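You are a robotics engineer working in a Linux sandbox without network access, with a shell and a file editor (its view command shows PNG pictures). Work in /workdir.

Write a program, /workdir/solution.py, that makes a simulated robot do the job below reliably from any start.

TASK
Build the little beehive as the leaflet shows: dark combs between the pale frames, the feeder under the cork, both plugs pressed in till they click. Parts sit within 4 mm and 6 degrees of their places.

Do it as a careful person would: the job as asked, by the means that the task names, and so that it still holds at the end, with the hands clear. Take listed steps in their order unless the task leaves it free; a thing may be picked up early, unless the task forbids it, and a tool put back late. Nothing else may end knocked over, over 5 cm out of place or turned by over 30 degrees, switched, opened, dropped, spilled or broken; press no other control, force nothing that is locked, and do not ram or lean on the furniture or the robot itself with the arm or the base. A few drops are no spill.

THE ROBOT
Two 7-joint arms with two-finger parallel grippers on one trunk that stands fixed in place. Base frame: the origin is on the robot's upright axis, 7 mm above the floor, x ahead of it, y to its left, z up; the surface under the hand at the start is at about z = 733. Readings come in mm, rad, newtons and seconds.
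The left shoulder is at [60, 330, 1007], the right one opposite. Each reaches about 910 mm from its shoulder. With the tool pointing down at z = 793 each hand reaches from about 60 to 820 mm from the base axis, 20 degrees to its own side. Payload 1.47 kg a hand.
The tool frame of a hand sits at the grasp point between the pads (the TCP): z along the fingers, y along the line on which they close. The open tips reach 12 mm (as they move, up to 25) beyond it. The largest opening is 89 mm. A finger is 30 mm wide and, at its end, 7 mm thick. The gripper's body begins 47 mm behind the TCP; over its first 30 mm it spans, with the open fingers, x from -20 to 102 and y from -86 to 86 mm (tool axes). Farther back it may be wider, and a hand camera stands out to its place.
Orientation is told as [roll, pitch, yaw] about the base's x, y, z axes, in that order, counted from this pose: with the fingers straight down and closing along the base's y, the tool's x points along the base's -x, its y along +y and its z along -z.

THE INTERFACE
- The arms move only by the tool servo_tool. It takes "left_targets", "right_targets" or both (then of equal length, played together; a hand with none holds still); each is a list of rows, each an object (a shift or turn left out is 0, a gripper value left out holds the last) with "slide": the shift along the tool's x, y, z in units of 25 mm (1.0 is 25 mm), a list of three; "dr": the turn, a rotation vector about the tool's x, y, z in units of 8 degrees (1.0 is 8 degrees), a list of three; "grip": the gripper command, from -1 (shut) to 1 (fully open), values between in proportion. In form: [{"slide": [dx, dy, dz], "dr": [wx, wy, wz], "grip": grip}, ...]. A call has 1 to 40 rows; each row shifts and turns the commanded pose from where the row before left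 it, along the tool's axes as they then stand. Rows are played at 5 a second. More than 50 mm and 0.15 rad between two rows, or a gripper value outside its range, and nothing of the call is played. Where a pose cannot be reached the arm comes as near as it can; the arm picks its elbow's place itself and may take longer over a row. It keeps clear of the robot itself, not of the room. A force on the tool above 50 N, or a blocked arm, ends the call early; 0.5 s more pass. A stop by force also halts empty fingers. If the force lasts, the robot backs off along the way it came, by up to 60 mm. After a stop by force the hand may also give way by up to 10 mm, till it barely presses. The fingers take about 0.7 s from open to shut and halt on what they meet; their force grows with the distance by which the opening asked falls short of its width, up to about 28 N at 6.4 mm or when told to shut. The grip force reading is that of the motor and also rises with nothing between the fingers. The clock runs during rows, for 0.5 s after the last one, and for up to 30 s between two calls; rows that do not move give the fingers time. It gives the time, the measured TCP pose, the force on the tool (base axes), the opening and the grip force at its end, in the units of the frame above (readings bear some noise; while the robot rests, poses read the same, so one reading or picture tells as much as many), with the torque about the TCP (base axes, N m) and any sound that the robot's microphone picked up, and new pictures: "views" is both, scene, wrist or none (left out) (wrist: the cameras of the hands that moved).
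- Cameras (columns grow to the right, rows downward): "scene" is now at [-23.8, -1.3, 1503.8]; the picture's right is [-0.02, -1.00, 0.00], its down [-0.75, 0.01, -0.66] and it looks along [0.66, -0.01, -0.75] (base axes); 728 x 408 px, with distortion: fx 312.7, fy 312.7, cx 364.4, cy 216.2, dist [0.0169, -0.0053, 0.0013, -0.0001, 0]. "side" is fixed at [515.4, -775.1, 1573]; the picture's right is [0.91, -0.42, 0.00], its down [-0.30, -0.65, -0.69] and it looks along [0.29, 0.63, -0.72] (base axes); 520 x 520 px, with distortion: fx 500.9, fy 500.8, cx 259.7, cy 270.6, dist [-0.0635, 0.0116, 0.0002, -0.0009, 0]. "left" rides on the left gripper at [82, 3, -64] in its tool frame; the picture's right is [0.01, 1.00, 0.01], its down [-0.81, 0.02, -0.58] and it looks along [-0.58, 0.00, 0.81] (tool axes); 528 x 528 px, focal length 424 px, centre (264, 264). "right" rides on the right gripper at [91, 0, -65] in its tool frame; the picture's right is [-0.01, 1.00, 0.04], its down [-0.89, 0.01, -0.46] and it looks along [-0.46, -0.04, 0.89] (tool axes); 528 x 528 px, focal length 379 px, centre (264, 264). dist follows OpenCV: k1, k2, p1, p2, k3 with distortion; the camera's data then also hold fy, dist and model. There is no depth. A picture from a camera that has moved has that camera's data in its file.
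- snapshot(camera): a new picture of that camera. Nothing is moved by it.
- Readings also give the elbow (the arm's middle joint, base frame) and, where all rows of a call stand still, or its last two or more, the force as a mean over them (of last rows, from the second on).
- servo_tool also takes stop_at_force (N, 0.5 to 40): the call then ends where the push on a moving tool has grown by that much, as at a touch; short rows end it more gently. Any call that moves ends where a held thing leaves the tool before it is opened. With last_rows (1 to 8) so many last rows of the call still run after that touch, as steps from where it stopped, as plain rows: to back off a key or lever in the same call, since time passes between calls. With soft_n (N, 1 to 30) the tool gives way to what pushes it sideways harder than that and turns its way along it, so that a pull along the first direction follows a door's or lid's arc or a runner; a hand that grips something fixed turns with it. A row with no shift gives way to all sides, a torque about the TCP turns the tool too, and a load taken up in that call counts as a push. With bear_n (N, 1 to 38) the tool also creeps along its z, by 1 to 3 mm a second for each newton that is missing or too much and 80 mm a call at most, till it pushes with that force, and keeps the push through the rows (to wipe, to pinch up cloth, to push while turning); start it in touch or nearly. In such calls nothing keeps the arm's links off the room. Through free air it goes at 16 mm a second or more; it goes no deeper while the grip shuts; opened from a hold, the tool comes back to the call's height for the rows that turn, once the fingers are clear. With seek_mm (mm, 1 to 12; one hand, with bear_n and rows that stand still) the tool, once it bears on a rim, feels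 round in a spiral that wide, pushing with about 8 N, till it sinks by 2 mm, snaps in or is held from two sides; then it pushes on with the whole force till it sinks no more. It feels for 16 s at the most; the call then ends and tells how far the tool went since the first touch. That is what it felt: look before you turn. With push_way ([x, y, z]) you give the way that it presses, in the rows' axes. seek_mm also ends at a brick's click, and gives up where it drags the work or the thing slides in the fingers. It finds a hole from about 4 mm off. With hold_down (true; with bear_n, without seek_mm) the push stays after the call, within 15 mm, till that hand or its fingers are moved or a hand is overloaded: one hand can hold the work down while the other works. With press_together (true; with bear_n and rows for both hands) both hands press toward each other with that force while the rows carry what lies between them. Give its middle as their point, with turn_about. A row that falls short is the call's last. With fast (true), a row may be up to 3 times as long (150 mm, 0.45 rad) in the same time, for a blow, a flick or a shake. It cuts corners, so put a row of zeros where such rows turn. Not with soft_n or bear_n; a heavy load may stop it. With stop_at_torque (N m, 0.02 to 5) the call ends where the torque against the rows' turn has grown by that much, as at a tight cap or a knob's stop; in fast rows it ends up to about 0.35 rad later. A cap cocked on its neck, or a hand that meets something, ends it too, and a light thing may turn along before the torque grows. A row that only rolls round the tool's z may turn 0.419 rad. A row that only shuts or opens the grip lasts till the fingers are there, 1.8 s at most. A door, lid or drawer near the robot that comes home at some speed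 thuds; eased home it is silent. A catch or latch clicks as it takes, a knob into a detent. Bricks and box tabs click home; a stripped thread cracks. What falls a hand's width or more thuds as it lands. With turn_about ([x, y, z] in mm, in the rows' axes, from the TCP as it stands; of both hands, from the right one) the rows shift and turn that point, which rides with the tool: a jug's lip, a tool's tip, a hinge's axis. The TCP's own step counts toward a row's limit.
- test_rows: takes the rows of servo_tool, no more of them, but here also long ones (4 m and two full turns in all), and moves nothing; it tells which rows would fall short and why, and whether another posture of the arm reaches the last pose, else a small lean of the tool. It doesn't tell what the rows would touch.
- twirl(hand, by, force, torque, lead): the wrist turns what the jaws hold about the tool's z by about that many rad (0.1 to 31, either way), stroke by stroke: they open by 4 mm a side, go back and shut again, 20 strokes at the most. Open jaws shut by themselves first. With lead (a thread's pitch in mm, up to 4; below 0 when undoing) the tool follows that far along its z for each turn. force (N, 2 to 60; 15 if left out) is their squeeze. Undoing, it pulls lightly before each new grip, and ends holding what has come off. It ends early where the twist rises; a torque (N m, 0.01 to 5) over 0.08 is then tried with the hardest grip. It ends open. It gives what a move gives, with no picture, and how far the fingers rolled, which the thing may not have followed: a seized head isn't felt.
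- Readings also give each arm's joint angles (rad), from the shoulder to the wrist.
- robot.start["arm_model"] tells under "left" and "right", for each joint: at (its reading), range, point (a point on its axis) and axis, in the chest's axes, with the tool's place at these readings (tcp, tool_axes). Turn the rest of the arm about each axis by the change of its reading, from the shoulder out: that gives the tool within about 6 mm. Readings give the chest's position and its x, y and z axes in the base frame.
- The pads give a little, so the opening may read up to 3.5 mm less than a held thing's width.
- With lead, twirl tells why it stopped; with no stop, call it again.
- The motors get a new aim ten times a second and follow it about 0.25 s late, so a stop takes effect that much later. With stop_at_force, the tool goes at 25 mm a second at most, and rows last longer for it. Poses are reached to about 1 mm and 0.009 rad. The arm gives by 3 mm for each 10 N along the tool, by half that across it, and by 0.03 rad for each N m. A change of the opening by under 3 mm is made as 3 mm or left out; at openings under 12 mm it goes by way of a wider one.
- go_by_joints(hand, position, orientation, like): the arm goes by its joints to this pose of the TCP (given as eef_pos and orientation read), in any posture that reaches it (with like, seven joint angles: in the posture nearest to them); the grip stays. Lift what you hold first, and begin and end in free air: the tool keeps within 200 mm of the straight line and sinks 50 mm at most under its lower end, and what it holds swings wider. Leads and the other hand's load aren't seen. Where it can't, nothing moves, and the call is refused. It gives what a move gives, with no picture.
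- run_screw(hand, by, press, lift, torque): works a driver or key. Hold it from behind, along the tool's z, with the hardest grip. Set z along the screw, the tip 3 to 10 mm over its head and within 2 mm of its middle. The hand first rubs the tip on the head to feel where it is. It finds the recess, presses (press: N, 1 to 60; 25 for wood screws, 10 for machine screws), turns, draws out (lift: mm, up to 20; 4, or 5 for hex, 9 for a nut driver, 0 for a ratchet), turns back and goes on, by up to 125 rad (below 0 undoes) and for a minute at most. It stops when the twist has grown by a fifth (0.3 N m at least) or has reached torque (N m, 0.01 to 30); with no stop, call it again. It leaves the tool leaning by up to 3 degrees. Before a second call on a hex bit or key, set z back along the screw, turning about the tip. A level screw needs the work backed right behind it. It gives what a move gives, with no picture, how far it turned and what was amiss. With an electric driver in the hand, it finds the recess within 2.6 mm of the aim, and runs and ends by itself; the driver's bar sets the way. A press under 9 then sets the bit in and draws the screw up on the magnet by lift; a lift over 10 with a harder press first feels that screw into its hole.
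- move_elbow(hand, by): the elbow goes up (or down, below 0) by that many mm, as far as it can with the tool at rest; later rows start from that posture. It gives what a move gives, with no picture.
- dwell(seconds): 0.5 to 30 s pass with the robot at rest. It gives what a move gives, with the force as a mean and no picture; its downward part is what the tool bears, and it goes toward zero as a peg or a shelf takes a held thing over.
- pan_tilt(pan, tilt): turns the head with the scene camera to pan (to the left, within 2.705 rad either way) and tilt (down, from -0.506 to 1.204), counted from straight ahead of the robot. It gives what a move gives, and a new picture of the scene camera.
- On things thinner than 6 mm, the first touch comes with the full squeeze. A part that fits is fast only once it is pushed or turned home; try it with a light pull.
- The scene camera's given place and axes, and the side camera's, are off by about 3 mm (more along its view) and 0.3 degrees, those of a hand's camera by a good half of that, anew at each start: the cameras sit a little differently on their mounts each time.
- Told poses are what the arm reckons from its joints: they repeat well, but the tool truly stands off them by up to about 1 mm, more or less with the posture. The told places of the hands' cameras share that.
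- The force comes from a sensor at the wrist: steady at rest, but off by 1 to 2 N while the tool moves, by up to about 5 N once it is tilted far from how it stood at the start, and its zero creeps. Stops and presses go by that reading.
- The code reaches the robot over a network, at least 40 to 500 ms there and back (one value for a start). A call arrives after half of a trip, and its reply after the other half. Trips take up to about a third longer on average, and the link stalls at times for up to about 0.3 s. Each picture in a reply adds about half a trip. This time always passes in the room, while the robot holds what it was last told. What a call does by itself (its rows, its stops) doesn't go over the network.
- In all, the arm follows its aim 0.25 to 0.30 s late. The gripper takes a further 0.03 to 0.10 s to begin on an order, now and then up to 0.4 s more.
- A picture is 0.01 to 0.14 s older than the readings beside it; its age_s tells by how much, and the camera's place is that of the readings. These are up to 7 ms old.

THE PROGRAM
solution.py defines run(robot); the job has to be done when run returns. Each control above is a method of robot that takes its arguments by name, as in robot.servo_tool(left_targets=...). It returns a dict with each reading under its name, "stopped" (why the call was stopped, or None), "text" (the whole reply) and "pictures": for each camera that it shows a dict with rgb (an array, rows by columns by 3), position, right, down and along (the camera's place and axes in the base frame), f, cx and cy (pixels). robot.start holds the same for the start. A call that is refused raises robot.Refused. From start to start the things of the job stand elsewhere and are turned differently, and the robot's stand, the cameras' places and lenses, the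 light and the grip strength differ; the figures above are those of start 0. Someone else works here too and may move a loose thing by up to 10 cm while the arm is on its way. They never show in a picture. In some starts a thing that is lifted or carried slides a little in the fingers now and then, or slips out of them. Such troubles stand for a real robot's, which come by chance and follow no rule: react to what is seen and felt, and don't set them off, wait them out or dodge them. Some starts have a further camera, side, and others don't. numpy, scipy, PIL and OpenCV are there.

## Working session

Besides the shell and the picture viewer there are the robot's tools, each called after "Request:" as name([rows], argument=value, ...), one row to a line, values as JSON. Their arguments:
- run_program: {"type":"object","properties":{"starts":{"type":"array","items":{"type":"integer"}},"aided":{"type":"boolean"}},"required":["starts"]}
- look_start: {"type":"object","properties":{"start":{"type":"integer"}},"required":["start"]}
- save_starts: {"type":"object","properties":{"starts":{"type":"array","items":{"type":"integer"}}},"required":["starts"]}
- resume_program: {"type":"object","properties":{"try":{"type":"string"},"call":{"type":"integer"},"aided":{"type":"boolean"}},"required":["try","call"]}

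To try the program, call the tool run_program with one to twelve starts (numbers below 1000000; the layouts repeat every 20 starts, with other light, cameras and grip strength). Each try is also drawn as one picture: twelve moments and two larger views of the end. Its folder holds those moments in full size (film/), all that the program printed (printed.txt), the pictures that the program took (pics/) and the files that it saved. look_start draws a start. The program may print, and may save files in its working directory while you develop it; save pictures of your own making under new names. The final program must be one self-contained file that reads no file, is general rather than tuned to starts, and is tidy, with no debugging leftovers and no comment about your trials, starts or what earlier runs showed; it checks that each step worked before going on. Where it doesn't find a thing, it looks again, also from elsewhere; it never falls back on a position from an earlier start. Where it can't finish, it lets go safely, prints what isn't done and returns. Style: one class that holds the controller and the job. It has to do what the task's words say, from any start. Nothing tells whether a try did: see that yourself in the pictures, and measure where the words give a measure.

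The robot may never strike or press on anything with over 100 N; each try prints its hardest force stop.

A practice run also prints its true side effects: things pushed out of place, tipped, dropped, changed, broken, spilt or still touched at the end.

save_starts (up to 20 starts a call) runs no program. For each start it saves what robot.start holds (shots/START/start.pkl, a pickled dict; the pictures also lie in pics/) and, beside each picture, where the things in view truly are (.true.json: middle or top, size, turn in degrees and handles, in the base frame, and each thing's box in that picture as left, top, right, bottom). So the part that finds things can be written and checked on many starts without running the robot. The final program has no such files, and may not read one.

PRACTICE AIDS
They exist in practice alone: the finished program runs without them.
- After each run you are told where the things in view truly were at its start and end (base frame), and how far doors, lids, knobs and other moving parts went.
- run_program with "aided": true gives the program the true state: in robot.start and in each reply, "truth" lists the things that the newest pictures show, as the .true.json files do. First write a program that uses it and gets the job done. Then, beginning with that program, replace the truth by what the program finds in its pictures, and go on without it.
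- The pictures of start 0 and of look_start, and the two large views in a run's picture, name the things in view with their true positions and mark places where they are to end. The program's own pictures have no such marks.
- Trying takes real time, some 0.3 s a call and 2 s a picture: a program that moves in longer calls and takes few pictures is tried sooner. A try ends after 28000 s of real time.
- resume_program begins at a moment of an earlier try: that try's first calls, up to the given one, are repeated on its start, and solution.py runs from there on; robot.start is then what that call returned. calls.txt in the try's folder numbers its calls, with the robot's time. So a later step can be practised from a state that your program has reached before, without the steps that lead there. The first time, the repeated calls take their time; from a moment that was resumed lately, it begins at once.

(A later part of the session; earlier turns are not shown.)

Request:
run_program(starts=[0,1,2,3,4,5,6,7,9,10,13,14], aided=true)

```text
start 0: the program ran to its end; ended at 1148 s after 701 calls; force stops 0; side effects: none; picture: runs/032_start0/film.png
truly, at the start (base frame, mm): hive floor middle [671.0, -22.0, 747.0], turned -78.0 degrees; yellow hive body middle [938.0, -317.0, 789.0], turned -149.0 degrees; pale wax frame middle [732.0, -404.0, 794.0], turned -81.0 degrees; dark comb frame middle [699.0, -194.0, 794.0], turned -81.0 degrees; dark comb frame middle [726.0, -362.0, 794.0], turned -81.0 degrees; dark comb frame middle [719.0, -320.0, 794.0], turned -81.0 degrees; pale wax frame middle [713.0, -278.0, 794.0], turned -81.0 degrees; green feeder middle [706.0, -236.0, 794.0], turned -81.0 degrees; crown board middle [854.0,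 23.0, 742.0], turned -86.0 degrees; blue entrance slide middle [564.0, 221.0, 760.0], turned -81.0 degrees; zinc hive roof middle [747.0, 306.0, 765.0], turned -135.0 degrees; cork bung middle [501.0, 236.0, 742.0], turned 133.0 degrees; red cell plug middle [713.0, 137.0, 745.0], turned -71.0 degrees
truly, at the end (base frame, mm): hive floor middle [468.0, 1.0, 747.0], turned -75.0 degrees; yellow hive body middle [476.0, 2.0, 809.0], turned -75.0 degrees; pale wax frame middle [493.0, -44.0, 812.0], turned -75.0 degrees; dark comb frame middle [476.0, 19.0, 812.0], turned -76.0 degrees; dark comb frame middle [469.0, 51.0, 812.0], turned -76.0 degrees; dark comb frame middle [486.0, -12.0, 812.0], turned -75.0 degrees; pale wax frame middle [459.0, 81.0, 812.0], turned -75.0 degrees; green feeder middle [502.0, -75.0, 812.0], turned -75.0 degrees; crown board middle [481.0, 3.0, 868.0], turned -76.0 degrees; blue entrance slide middle [406.0, -15.0, 780.0], turned 105.0 degrees; zinc hive roof middle [481.0, 3.0, 881.0], turned 105.0 degrees; cork bung middle [501.0, -75.0, 867.0], turned 117.0 degrees; red cell plug middle [481.0, 3.0, 865.0], turned -86.0 degrees
dropped ['roof', 'pale 2', 'dark 1', 'dark 2'] failed []

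start 1: the program ran to its end; ended at 1543 s after 804 calls; force stops 1, the hardest at 52 N; side effects: none; picture: runs/032_start1/film.png
truly, at the start (base frame, mm): hive floor middle [523.0, -25.0, 753.0], turned -176.0 degrees; yellow hive body middle [850.0, -353.0, 797.0], turned -145.0 degrees; pale wax frame middle [608.0, -388.0, 803.0], turned -91.0 degrees; dark comb frame middle [611.0, -162.0, 803.0], turned -91.0 degrees; dark comb frame middle [609.0, -343.0, 803.0], turned -91.0 degrees; dark comb frame middle [610.0, -298.0, 803.0], turned -91.0 degrees; pale wax frame middle [610.0, -253.0, 803.0], turned -91.0 degrees; green feeder middle [611.0, -208.0, 803.0], turned -91.0 degrees; crown board middle [776.0, 0.0, 748.0], turned -1.0 degrees; blue entrance slide middle [547.0, 260.0, 766.0], turned -91.0 degrees; zinc hive roof middle [734.0, 198.0, 771.0], turned 180.0 degrees; cork bung middle [456.0, 196.0, 747.0], turned -130.0 degrees; red cell plug middle [578.0, 236.0, 750.0], turned -40.0 degrees
truly, at the end (base frame, mm): hive floor middle [436.0, 29.0, 753.0], turned -162.0 degrees; yellow hive body middle [445.0, 6.0, 823.0], turned -165.0 degrees; pale wax frame middle [529.0, 23.0, 825.0], turned 15.0 degrees; dark comb frame middle [630.0, 41.0, 747.0], turned -3.0 degrees; dark comb frame middle [463.0, 5.0, 825.0], turned 15.0 degrees; dark comb frame middle [496.0, 14.0, 825.0], turned 15.0 degrees; pale wax frame middle [398.0, -13.0, 825.0], turned 15.0 degrees; green feeder middle [365.0, -22.0, 825.0], turned 15.0 degrees; crown board middle [448.0, -3.0, 885.0], turned -165.0 degrees; blue entrance slide middle [424.0, 84.0, 788.0], turned 15.0 degrees; zinc hive roof middle [734.0, 198.0, 771.0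], turned 180.0 degrees; cork bung middle [531.0, 166.0, 747.0], turned -173.0 degrees; red cell plug middle [448.0, -3.0, 882.0], turned -55.0 degrees
CRASH
dropped ['crown', 'dark 3', 'cork', 'feeder'] failed ['dark 3', 'cork']

start 2: the program ran to its end; ended at 4299 s after 2706 calls; force stops 0; side effects: none; picture: runs/032_start2/film.png
truly, at the start (base frame, mm): hive floor middle [551.0, 77.0, 755.0], turned -29.0 degrees; yellow hive body middle [871.0, -278.0, 797.0], turned 169.0 degrees; pale wax frame middle [660.0, -328.0, 803.0], turned -89.0 degrees; dark comb frame middle [656.0, -113.0, 803.0], turned -89.0 degrees; dark comb frame middle [659.0, -285.0, 803.0], turned -89.0 degrees; dark comb frame middle [658.0, -242.0, 803.0], turned -89.0 degrees; pale wax frame middle [658.0, -199.0, 803.0], turned -89.0 degrees; green feeder middle [657.0, -156.0, 803.0], turned -89.0 degrees; crown board middle [777.0, 58.0, 750.0], turned -107.0 degrees; blue entrance slide middle [579.0, 321.0, 768.0], turned -88.0 degrees; zinc hive roof middle [728.0, 374.0, 773.0], turned -79.0 degrees; cork bung middle [895.0, 265.0, 750.0], turned -81.0 degrees; red cell plug middle [539.0, 245.0, 753.0], turned 167.0 degrees
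truly, at the end (base frame, mm): hive floor middle [450.0, -1.0, 755.0], turned -29.0 degrees; yellow hive body middle [453.0, 8.0, 818.0], turned -29.0 degrees; pale wax frame middle [477.0, 1.0, 770.0], turned -108.0 degrees; dark comb frame middle [471.0, 5.0, 825.0], turned -29.0 degrees; dark comb frame middle [413.0, 36.0, 826.0], turned -29.0 degrees; dark comb frame middle [442.0, 20.0, 825.0], turned -29.0 degrees; pale wax frame middle [500.0, -11.0, 824.0], turned -29.0 degrees; green feeder middle [528.0, -27.0, 825.0], turned -29.0 degrees; crown board middle [702.0, 90.0, 750.0], turned -90.0 degrees; blue entrance slide middle [419.0, -57.0, 789.0], turned 151.0 degrees; zinc hive roof middle [728.0, 374.0, 773.0], turned -79.0 degrees; cork bung middle [895.0, 265.0, 750.0], turned -81.0 degrees; red cell plug middle [539.0, 245.0, 753.0], turned 167.0 degrees
dropped ['pale 2', 'pale 1', 'crown', 'plug'] failed ['pale 1', 'dark 1', 'dark 2', 'dark 3', 'pale 2', 'feeder', 'crown']

start 3: the program ran to its end; ended at 954 s after 601 calls; force stops 0; side effects: none; picture: runs/032_start3/film.png
truly, at the start (base frame, mm): hive floor middle [546.0, -38.0, 756.0], turned 15.0 degrees; yellow hive body middle [863.0, -317.0, 798.0], turned 141.0 degrees; pale wax frame middle [589.0, -409.0, 804.0], turned -96.0 degrees; dark comb frame middle [612.0, -197.0, 804.0], turned -96.0 degrees; dark comb frame middle [593.0, -367.0, 804.0], turned -96.0 degrees; dark comb frame middle [598.0, -324.0, 804.0], turned -96.0 degrees; pale wax frame middle [603.0, -282.0, 804.0], turned -96.0 degrees; green feeder middle [607.0, -239.0, 804.0], turned -96.0 degrees; crown board middle [806.0, -31.0, 751.0], turned -97.0 degrees; blue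 entrance slide middle [588.0, 238.0, 769.0], turned -96.0 degrees; zinc hive roof middle [779.0, 280.0, 774.0], turned -77.0 degrees; cork bung middle [591.0, 166.0, 751.0], turned 7.0 degrees; red cell plug middle [594.0, 291.0, 756.0], turned -101.0 degrees
truly, at the end (base frame, mm): hive floor middle [465.0, -30.0, 756.0], turned 15.0 degrees; yellow hive body middle [462.0, -21.0, 818.0], turned 15.0 degrees; pale wax frame middle [508.0, -3.0, 821.0], turned 15.0 degrees; dark comb frame middle [445.0, -20.0, 821.0], turned 15.0 degrees; dark comb frame middle [476.0, -13.0, 821.0], turned 15.0 degrees; dark comb frame middle [413.0, -29.0, 821.0], turned 15.0 degrees; pale wax frame middle [382.0, -37.0, 821.0], turned 15.0 degrees; green feeder middle [539.0, 5.0, 821.0], turned -165.0 degrees; crown board middle [461.0, -16.0, 878.0], turned 15.0 degrees; blue entrance slide middle [481.0, -91.0, 790.0], turned 15.0 degrees; zinc hive roof middle [779.0, 280.0, 774.0], turned -77.0 degrees; cork bung middle [591.0, 166.0, 751.0], turned 7.0 degrees; red cell plug middle [594.0, 291.0, 756.0], turned -101.0 degrees
dropped ['slide', 'pale 2', 'crown', 'pale 1'] failed []

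start 4: the program ran to its end; ended at 1843 s after 928 calls; force stops 0; side effects: none; picture: runs/032_start4/film.png
truly, at the start (base frame, mm): hive floor middle [549.0, 87.0, 748.0], turned -96.0 degrees; yellow hive body middle [908.0, -197.0, 791.0], turned 151.0 degrees; pale wax frame middle [636.0, -351.0, 797.0], turned -87.0 degrees; dark comb frame middle [624.0, -129.0, 797.0], turned -87.0 degrees; dark comb frame middle [633.0, -307.0, 797.0], turned -87.0 degrees; dark comb frame middle [631.0, -262.0, 797.0], turned -87.0 degrees; pale wax frame middle [629.0, -218.0, 797.0], turned -87.0 degrees; green feeder middle [626.0, -173.0, 797.0], turned -87.0 degrees; crown board middle [798.0, 108.0, 743.0], turned -86.0 degrees; blue entrance slide middle [530.0, 291.0, 761.0], turned -87.0 degrees; zinc hive roof middle [723.0, 428.0, 766.0], turned 83.0 degrees; cork bung middle [566.0, 466.0, 742.0], turned 12.0 degrees; red cell plug middle [459.0, 288.0, 745.0], turned 175.0 degrees
truly, at the end (base frame, mm): hive floor middle [419.0, 45.0, 748.0], turned -97.0 degrees; yellow hive body middle [427.0, 44.0, 812.0], turned -97.0 degrees; pale wax frame middle [426.0, -7.0, 815.0], turned -97.0 degrees; dark comb frame middle [430.0, 27.0, 815.0], turned 83.0 degrees; dark comb frame middle [434.0, 60.0, 815.0], turned -97.0 degrees; dark comb frame middle [439.0, 94.0, 815.0], turned -97.0 degrees; pale wax frame middle [443.0, 127.0, 815.0], turned -97.0 degrees; green feeder middle [422.0, -40.0, 815.0], turned -97.0 degrees; crown board middle [432.0, 43.0, 874.0], turned -97.0 degrees; blue entrance slide middle [352.0, 54.0, 782.0], turned -97.0 degrees; zinc hive roof middle [723.0, 428.0, 766.0], turned 83.0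 degrees; cork bung middle [530.0, 506.0, 742.0], turned 1.0 degrees; red cell plug middle [432.0, 43.0, 871.0], turned 172.0 degrees
dropped ['cork', 'plug', 'dark 3', 'slide'] failed ['cork']

start 5: the program ran to its end; ended at 889 s after 507 calls; force stops 0; side effects: none; picture: runs/032_start5/film.png
truly, at the start (base frame, mm): hive floor middle [593.0, -29.0, 744.0], turned -164.0 degrees; yellow hive body middle [916.0, -241.0, 786.0], turned 15.0 degrees; pale wax frame middle [700.0, -357.0, 791.0], turned -83.0 degrees; dark comb frame middle [675.0, -146.0, 791.0], turned -83.0 degrees; dark comb frame middle [695.0, -315.0, 791.0], turned -83.0 degrees; dark comb frame middle [690.0, -273.0, 791.0], turned -83.0 degrees; pale wax frame middle [685.0, -231.0, 791.0], turned -83.0 degrees; green feeder middle [680.0, -188.0, 791.0], turned -83.0 degrees; crown board middle [859.0, -26.0, 740.0], turned -87.0 degrees; blue entrance slide middle [556.0, 274.0, 757.0], turned -83.0 degrees; zinc hive roof middle [752.0, 338.0, 762.0], turned 131.0 degrees; cork bung middle [420.0, 219.0, 739.0], turned -19.0 degrees; red cell plug middle [494.0, 192.0, 742.0], turned -160.0 degrees
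truly, at the end (base frame, mm): hive floor middle [466.0, 15.0, 744.0], turned -164.0 degrees; yellow hive body middle [470.0, 6.0, 806.0], turned -164.0 degrees; pale wax frame middle [548.0, 24.0, 809.0], turned 16.0 degrees; dark comb frame middle [455.0, -2.0, 809.0], turned 16.0 degrees; dark comb frame middle [486.0, 7.0, 809.0], turned 16.0 degrees; dark comb frame middle [517.0, 16.0, 809.0], turned 16.0 degrees; pale wax frame middle [424.0, -11.0, 809.0], turned 16.0 degrees; green feeder middle [394.0, -21.0, 809.0], turned 16.0 degrees; crown board middle [472.0, 1.0, 865.0], turned -164.0 degrees; blue entrance slide middle [449.0, 75.0, 777.0], turned 16.0 degrees; zinc hive roof middle [752.0, 338.0, 762.0], turned 131.0 degrees; cork bung middle [420.0, 219.0, 739.0], turned -19.0 degrees; red cell plug middle [494.0, 192.0, 742.0], turned -160.0 degrees
dropped ['pale 1', 'dark 1', 'dark 3', 'crown'] failed []

start 6: the program ran to its end; ended at 1548 s after 823 calls; force stops 0; side effects: none; picture: runs/032_start6/film.png
truly, at the start (base frame, mm): hive floor middle [493.0, 142.0, 752.0], turned 77.0 degrees; yellow hive body middle [924.0, -176.0, 796.0], turned -68.0 degrees; pale wax frame middle [617.0, -301.0, 802.0], turned -90.0 degrees; dark comb frame middle [615.0, -74.0, 802.0], turned -90.0 degrees; dark comb frame middle [617.0, -255.0, 802.0], turned -90.0 degrees; dark comb frame middle [616.0, -210.0, 802.0], turned -90.0 degrees; pale wax frame middle [616.0, -165.0, 802.0], turned -90.0 degrees; green feeder middle [616.0, -119.0, 802.0], turned -90.0 degrees; crown board middle [727.0, 107.0, 747.0], turned -120.0 degrees; blue entrance slide middle [542.0, 347.0, 765.0], turned -90.0 degrees; zinc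 hive roof middle [718.0, 509.0, 770.0], turned 79.0 degrees; cork bung middle [488.0, 506.0, 746.0], turned -121.0 degrees; red cell plug middle [573.0, 398.0, 749.0], turned -3.0 degrees
truly, at the end (base frame, mm): hive floor middle [421.0, 59.0, 752.0], turned 77.0 degrees; yellow hive body middle [411.0, 60.0, 818.0], turned 77.0 degrees; pale wax frame middle [418.0, 112.0, 821.0], turned -103.0 degrees; dark comb frame middle [410.0, 77.0, 821.0], turned -103.0 degrees; dark comb frame middle [402.0, 45.0, 821.0], turned -103.0 degrees; dark comb frame middle [395.0, 11.0, 821.0], turned 77.0 degrees; pale wax frame middle [388.0, -23.0, 821.0], turned -102.0 degrees; green feeder middle [616.0, -119.0, 802.0], turned -90.0 degrees; crown board middle [728.0, 106.0, 747.0], turned -119.0 degrees; blue entrance slide middle [555.0, 25.0, 740.0], turned -172.0 degrees; zinc hive roof middle [718.0, 509.0, 770.0], turned 79.0 degrees; cork bung middle [488.0, 506.0, 746.0], turned -121.0 degrees; red cell plug middle [573.0, 398.0, 749.0], turned -3.0 degrees
dropped ['slide', 'pale 2', 'dark 2', 'body'] failed ['slide']

start 7: the program ran to its end; ended at 2093 s after 1017 calls; force stops 0; side effects: hive feeder was dropped, not set down; picture: runs/032_start7/film.png
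truly, at the start (base frame, mm): hive floor middle [475.0, 62.0, 754.0], turned 153.0 degrees; yellow hive body middle [920.0, -298.0, 797.0], turned -65.0 degrees; pale wax frame middle [692.0, -348.0, 803.0], turned -84.0 degrees; dark comb frame middle [669.0, -130.0, 803.0], turned -84.0 degrees; dark comb frame middle [687.0, -304.0, 803.0], turned -84.0 degrees; dark comb frame middle [683.0, -261.0, 803.0], turned -84.0 degrees; pale wax frame middle [678.0, -217.0, 803.0], turned -84.0 degrees; green feeder middle [674.0, -174.0, 803.0], turned -84.0 degrees; crown board middle [749.0, 129.0, 749.0], turned 58.0 degrees; blue entrance slide middle [556.0, 282.0, 767.0], turned -84.0 degrees; zinc hive roof middle [698.0, 437.0, 772.0], turned 11.0 degrees; cork bung middle [427.0, 246.0, 749.0], turned -90.0 degrees; red cell plug middle [623.0, 291.0, 752.0], turned -125.0 degrees
truly, at the end (base frame, mm): hive floor middle [466.0, 3.0, 754.0], turned 153.0 degrees; yellow hive body middle [463.0, -5.0, 818.0], turned 153.0 degrees; pale wax frame middle [535.0, -47.0, 821.0], turned -27.0 degrees; dark comb frame middle [751.0, 39.0, 762.0], turned 93.0 degrees; dark comb frame middle [505.0, -32.0, 821.0], turned -27.0 degrees; dark comb frame middle [475.0, -17.0, 821.0], turned -26.0 degrees; pale wax frame middle [416.0, 12.0, 821.0], turned -27.0 degrees; green feeder middle [662.0, -107.0, 760.0], turned 96.0 degrees; crown board middle [749.0, 130.0, 749.0], turned 58.0 degrees; blue entrance slide middle [496.0, 61.0, 788.0], turned -27.0 degrees; zinc hive roof middle [698.0, 437.0, 772.0], turned 11.0 degrees; cork bung middle [427.0, 246.0, 749.0], turned -90.0 degrees; red cell plug middle [623.0, 291.0, 752.0], turned -125.0 degrees
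dropped ['pale 2', 'dark 3', 'dark 1', 'feeder'] failed ['dark 3', 'feeder']

start 9: the program ran to its end; ended at 1150 s after 647 calls; force stops 0; side effects: none; picture: runs/032_start9/film.png
truly, at the start (base frame, mm): hive floor middle [596.0, 50.0, 755.0], turned -177.0 degrees; yellow hive body middle [883.0, -218.0, 798.0], turned -101.0 degrees; pale wax frame middle [698.0, -328.0, 804.0], turned -85.0 degrees; dark comb frame middle [679.0, -106.0, 804.0], turned -85.0 degrees; dark comb frame middle [694.0, -284.0, 804.0], turned -85.0 degrees; dark comb frame middle [690.0, -239.0, 804.0], turned -85.0 degrees; pale wax frame middle [687.0, -195.0, 804.0], turned -85.0 degrees; green feeder middle [683.0, -151.0, 804.0], turned -85.0 degrees; crown board middle [819.0, 74.0, 750.0], turned -85.0 degrees; blue entrance slide middle [574.0, 305.0, 768.0], turned -85.0 degrees; zinc hive roof middle [753.0, 401.0, 773.0], turned -6.0 degrees; cork bung middle [540.0, 198.0, 749.0], turned 82.0 degrees; red cell plug middle [569.0, 364.0, 754.0], turned -85.0 degrees
truly, at the end (base frame, mm): hive floor middle [451.0, 49.0, 755.0], turned -177.0 degrees; yellow hive body middle [452.0, 40.0, 820.0], turned -177.0 degrees; pale wax frame middle [538.0, 40.0, 823.0], turned 3.0 degrees; dark comb frame middle [435.0, 35.0, 823.0], turned 3.0 degrees; dark comb frame middle [470.0, 37.0, 823.0], turned 3.0 degrees; dark comb frame middle [504.0, 37.0, 823.0], turned 3.0 degrees; pale wax frame middle [402.0, 33.0, 823.0], turned 3.0 degrees; green feeder middle [368.0, 31.0, 823.0], turned 3.0 degrees; crown board middle [452.0, 35.0, 882.0], turned -177.0 degrees; blue entrance slide middle [449.0, 116.0, 790.0], turned 3.0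 degrees; zinc hive roof middle [753.0, 401.0, 773.0], turned -6.0 degrees; cork bung middle [540.0, 198.0, 749.0], turned 82.0 degrees; red cell plug middle [452.0, 35.0, 878.0], turned 49.0 degrees
dropped ['plug', 'pale 2', 'pale 1', 'crown'] failed []

start 10: the program ran to its end; ended at 8034 s after 3165 calls; force stops 0; side effects: none; picture: runs/032_start10/film.png
truly, at the start (base frame, mm): hive floor middle [529.0, 32.0, 760.0], turned -112.0 degrees; yellow hive body middle [832.0, -346.0, 803.0], turned -23.0 degrees; pale wax frame middle [587.0, -418.0, 808.0], turned -96.0 degrees; dark comb frame middle [610.0, -200.0, 808.0], turned -96.0 degrees; dark comb frame middle [592.0, -375.0, 808.0], turned -96.0 degrees; dark comb frame middle [597.0, -331.0, 808.0], turned -96.0 degrees; pale wax frame middle [601.0, -288.0, 808.0], turned -96.0 degrees; green feeder middle [606.0, -244.0, 808.0], turned -96.0 degrees; crown board middle [723.0, 5.0, 755.0], turned -105.0 degrees; blue entrance slide middle [585.0, 231.0, 773.0], turned -96.0 degrees; zinc hive roof middle [769.0, 355.0, 778.0], turned 55.0 degrees; cork bung middle [365.0, 116.0, 754.0], turned 34.0 degrees; red cell plug middle [591.0, 284.0, 759.0], turned -96.0 degrees
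truly, at the end (base frame, mm): hive floor middle [523.0, 80.0, 760.0], turned -119.0 degrees; yellow hive body middle [532.0, 75.0, 824.0], turned -119.0 degrees; pale wax frame middle [341.0, -403.0, 793.0], turned -118.0 degrees; dark comb frame middle [559.0, 117.0, 826.0], turned -119.0 degrees; dark comb frame middle [528.0, 58.0, 826.0], turned -119.0 degrees; dark comb frame middle [544.0, 88.0, 826.0], turned -119.0 degrees; pale wax frame middle [577.0, 146.0, 826.0], turned -119.0 degrees; green feeder middle [435.0, -117.0, 758.0], turned 34.0 degrees; crown board middle [401.0, 315.0, 755.0], turned 90.0 degrees; blue entrance slide middle [467.0, 112.0, 794.0], turned 61.0 degrees; zinc hive roof middle [769.0, 355.0, 778.0], turned 55.0 degrees; cork bung middle [365.0, 116.0, 754.0], turned 34.0 degrees; red cell plug middle [591.0, 284.0, 759.0], turned -96.0 degrees
dropped ['pale 2', 'roof', 'pale 1', 'slide'] failed ['pale 2', 'feeder', 'crown']

start 13: the program ran to its end; ended at 1781 s after 993 calls; force stops 0; side effects: none; picture: runs/032_start13/film.png
truly, at the start (base frame, mm): hive floor middle [481.0, -39.0, 748.0], turned 95.0 degrees; yellow hive body middle [811.0, -411.0, 792.0], turned -76.0 degrees; pale wax frame middle [605.0, -430.0, 798.0], turned -97.0 degrees; dark comb frame middle [631.0, -204.0, 798.0], turned -97.0 degrees; dark comb frame middle [610.0, -385.0, 798.0], turned -97.0 degrees; dark comb frame middle [615.0, -339.0, 798.0], turned -97.0 degrees; pale wax frame middle [621.0, -294.0, 798.0], turned -97.0 degrees; green feeder middle [626.0, -249.0, 798.0], turned -97.0 degrees; crown board middle [709.0, -46.0, 743.0], turned -174.0 degrees; blue entrance slide middle [611.0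, 222.0, 762.0], turned -97.0 degrees; zinc hive roof middle [815.0, 368.0, 767.0], turned 180.0 degrees; cork bung middle [517.0, 160.0, 742.0], turned 24.0 degrees; red cell plug middle [624.0, 156.0, 745.0], turned -14.0 degrees
truly, at the end (base frame, mm): hive floor middle [465.0, -15.0, 748.0], turned 95.0 degrees; yellow hive body middle [456.0, -15.0, 814.0], turned 95.0 degrees; pale wax frame middle [446.0, 36.0, 817.0], turned -84.0 degrees; dark comb frame middle [456.0, -67.0, 817.0], turned -85.0 degrees; dark comb frame middle [453.0, -33.0, 817.0], turned -84.0 degrees; dark comb frame middle [449.0, 1.0, 817.0], turned -85.0 degrees; pale wax frame middle [460.0, -101.0, 817.0], turned -85.0 degrees; green feeder middle [443.0, 70.0, 817.0], turned -84.0 degrees; crown board middle [452.0, -15.0, 878.0], turned 95.0 degrees; blue entrance slide middle [533.0, -8.0, 784.0], turned -85.0 degrees; zinc hive roof middle [815.0, 368.0, 767.0], turned 180.0 degrees; cork bung middle [457.0, 162.0, 742.0], turned 162.0 degrees; red cell plug middle [452.0, -15.0, 874.0], turned 6.0 degrees
dropped ['pale 1', 'plug', 'cork', 'dark 1'] failed ['cork']

start 14: the program ran to its end; ended at 2259 s after 1035 calls; force stops 0; side effects: none; picture: runs/032_start14/film.png
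truly, at the start (base frame, mm): hive floor middle [572.0, 41.0, 748.0], turned 66.0 degrees; yellow hive body middle [891.0, -330.0, 793.0], turned -64.0 degrees; pale wax frame middle [602.0, -365.0, 799.0], turned -94.0 degrees; dark comb frame middle [620.0, -138.0, 799.0], turned -94.0 degrees; dark comb frame middle [606.0, -319.0, 799.0], turned -94.0 degrees; dark comb frame middle [609.0, -274.0, 799.0], turned -94.0 degrees; pale wax frame middle [613.0, -228.0, 799.0], turned -94.0 degrees; green feeder middle [616.0, -183.0, 799.0], turned -94.0 degrees; crown board middle [814.0, 45.0, 744.0], turned -96.0 degrees; blue entrance slide middle [582.0, 287.0, 762.0], turned -94.0 degrees; zinc hive roof middle [776.0, 319.0, 767.0], turned -99.0 degrees; cork bung middle [493.0, 452.0, 743.0], turned 31.0 degrees; red cell plug middle [517.0, 224.0, 746.0], turned -65.0 degrees
truly, at the end (base frame, mm): hive floor middle [452.0, 29.0, 748.0], turned 66.0 degrees; yellow hive body middle [442.0, 32.0, 815.0], turned 66.0 degrees; pale wax frame middle [458.0, 82.0, 818.0], turned -114.0 degrees; dark comb frame middle [415.0, -13.0, 818.0], turned -114.0 degrees; dark comb frame middle [431.0, 18.0, 818.0], turned -114.0 degrees; dark comb frame middle [444.0, 51.0, 818.0], turned -114.0 degrees; pale wax frame middle [402.0, -45.0, 818.0], turned -114.0 degrees; green feeder middle [473.0, 113.0, 818.0], turned -114.0 degrees; crown board middle [436.0, 34.0, 878.0], turned 66.0 degrees; blue entrance slide middle [513.0, 1.0, 784.0], turned 66.0 degrees; zinc hive roof middle [776.0, 319.0, 767.0], turned -99.0 degrees; cork bung middle [430.0, 270.0, 743.0], turned -20.0 degrees; red cell plug middle [436.0, 34.0, 875.0], turned -24.0 degrees
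dropped ['pale 1', 'body', 'plug', 'cork'] failed ['cork']
```

```bash
cd /workdir && ls src dev && wc -l src/*.py && grep -l leant runs/032*/log.txt; grep -n -A25 CRASH runs/032_start1/log.txt | head -60
```

```text
dev:
D.py
L.py
build.sh
c1.py
c2.py
c3.py
cal016.pkl
cal1.py
cal2.py
drops.py
drops2.py
ds.sh
e1.py
e2.py
e3.py
e4.py
ed.py
fing.py
fing2.py
lg.sh
lib0.py
meas.pkl
meas.py
mkstock.py
mont.py
ov.py
raw.py
rooftest.py
show.py
sm.sh
stock
survey_prog.py
t.py
t2.py
trace.py
tune2.py
vis0.py
w1.py
w2.py
w3.py
w4.py
w5.py
w6.py
w7.py
w8.py
x1.py
x2.py
x3.py
x4.py
x5.py
z1.py
z2.py

src:
10_geometry.py
20_arm.py
25_solids.py
30_parts.py
35_grips.py
40_vision.py
45_cloud.py
50_builder.py
55_seeing.py
60_moving.py
65_planning.py
70_handling.py
80_job.py
   102 src/10_geometry.py
    95 src/20_arm.py
    53 src/25_solids.py
   163 src/30_parts.py
   165 src/35_grips.py
   202 src/40_vision.py
    85 src/45_cloud.py
    43 src/50_builder.py
   354 src/55_seeing.py
   189 src/60_moving.py
   161 src/65_planning.py
   154 src/70_handling.py
   131 src/80_job.py
  1897 total
runs/032_start10/log.txt
1278:802 CRASH Traceback (most recent call last):
1279-  File "solution.py", line 1993, in build
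1280-    try: ok=s.persist(functools.partial(s.add,s.parts[name]),9)
1281-            ~~~~~~~~~^^^^^^^^^^^^^^^^^^^^^^^^^^^^^^^^^^^^^^^^^^
1282-  File "solution.py", line 1872, in persist
1283-    if step():
1284-       ~~~~^^
1285-  File "solution.py", line 1940, in add
1286-    def add(s,part): s.states.append(s.state()); return super().add(part)
1287-                                                        ~~~~~~~~~~~^^^^^^
1288-  File "solution.py", line 1805, in add
1289-    self.locate(part)
1290-    ~~~~~~~~~~~^^^^^^
1291-  File "solution.py", line 1256, in locate
1292-    if not any(self.search(part, self.look(np.array([[*place, self.table + 40]]), 380, 6))
1293-           ~~~^^^^^^^^^^^^^^^^^^^^^^^^^^^^^^^^^^^^^^^^^^^^^^^^^^^^^^^^^^^^^^^^^^^^^^^^^^^^
1294-               for place in [last] + places):
1295-               ^^^^^^^^^^^^^^^^^^^^^^^^^^^^^
1296-  File "solution.py", line 1256, in <genexpr>
1297-    if not any(self.search(part, self.look(np.array([[*place, self.table + 40]]), 380, 6))
1298-               ~~~~~~~~~~~^^^^^^^^^^^^^^^^^^^^^^^^^^^^^^^^^^^^^^^^^^^^^^^^^^^^^^^^^^^^^^^^
1299-  File "solution.py", line 1236, in search
1300-    part.pose = (self.sightings(part, close) or [result])[0].pose
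1301-                 ~~~~~~~~~~~~~~^^^^^^^^^^^^^
1302-  File "solution.py", line 1222, in sightings
1303-    results = [self.measure(part, views, pose) for pose in poses]
```

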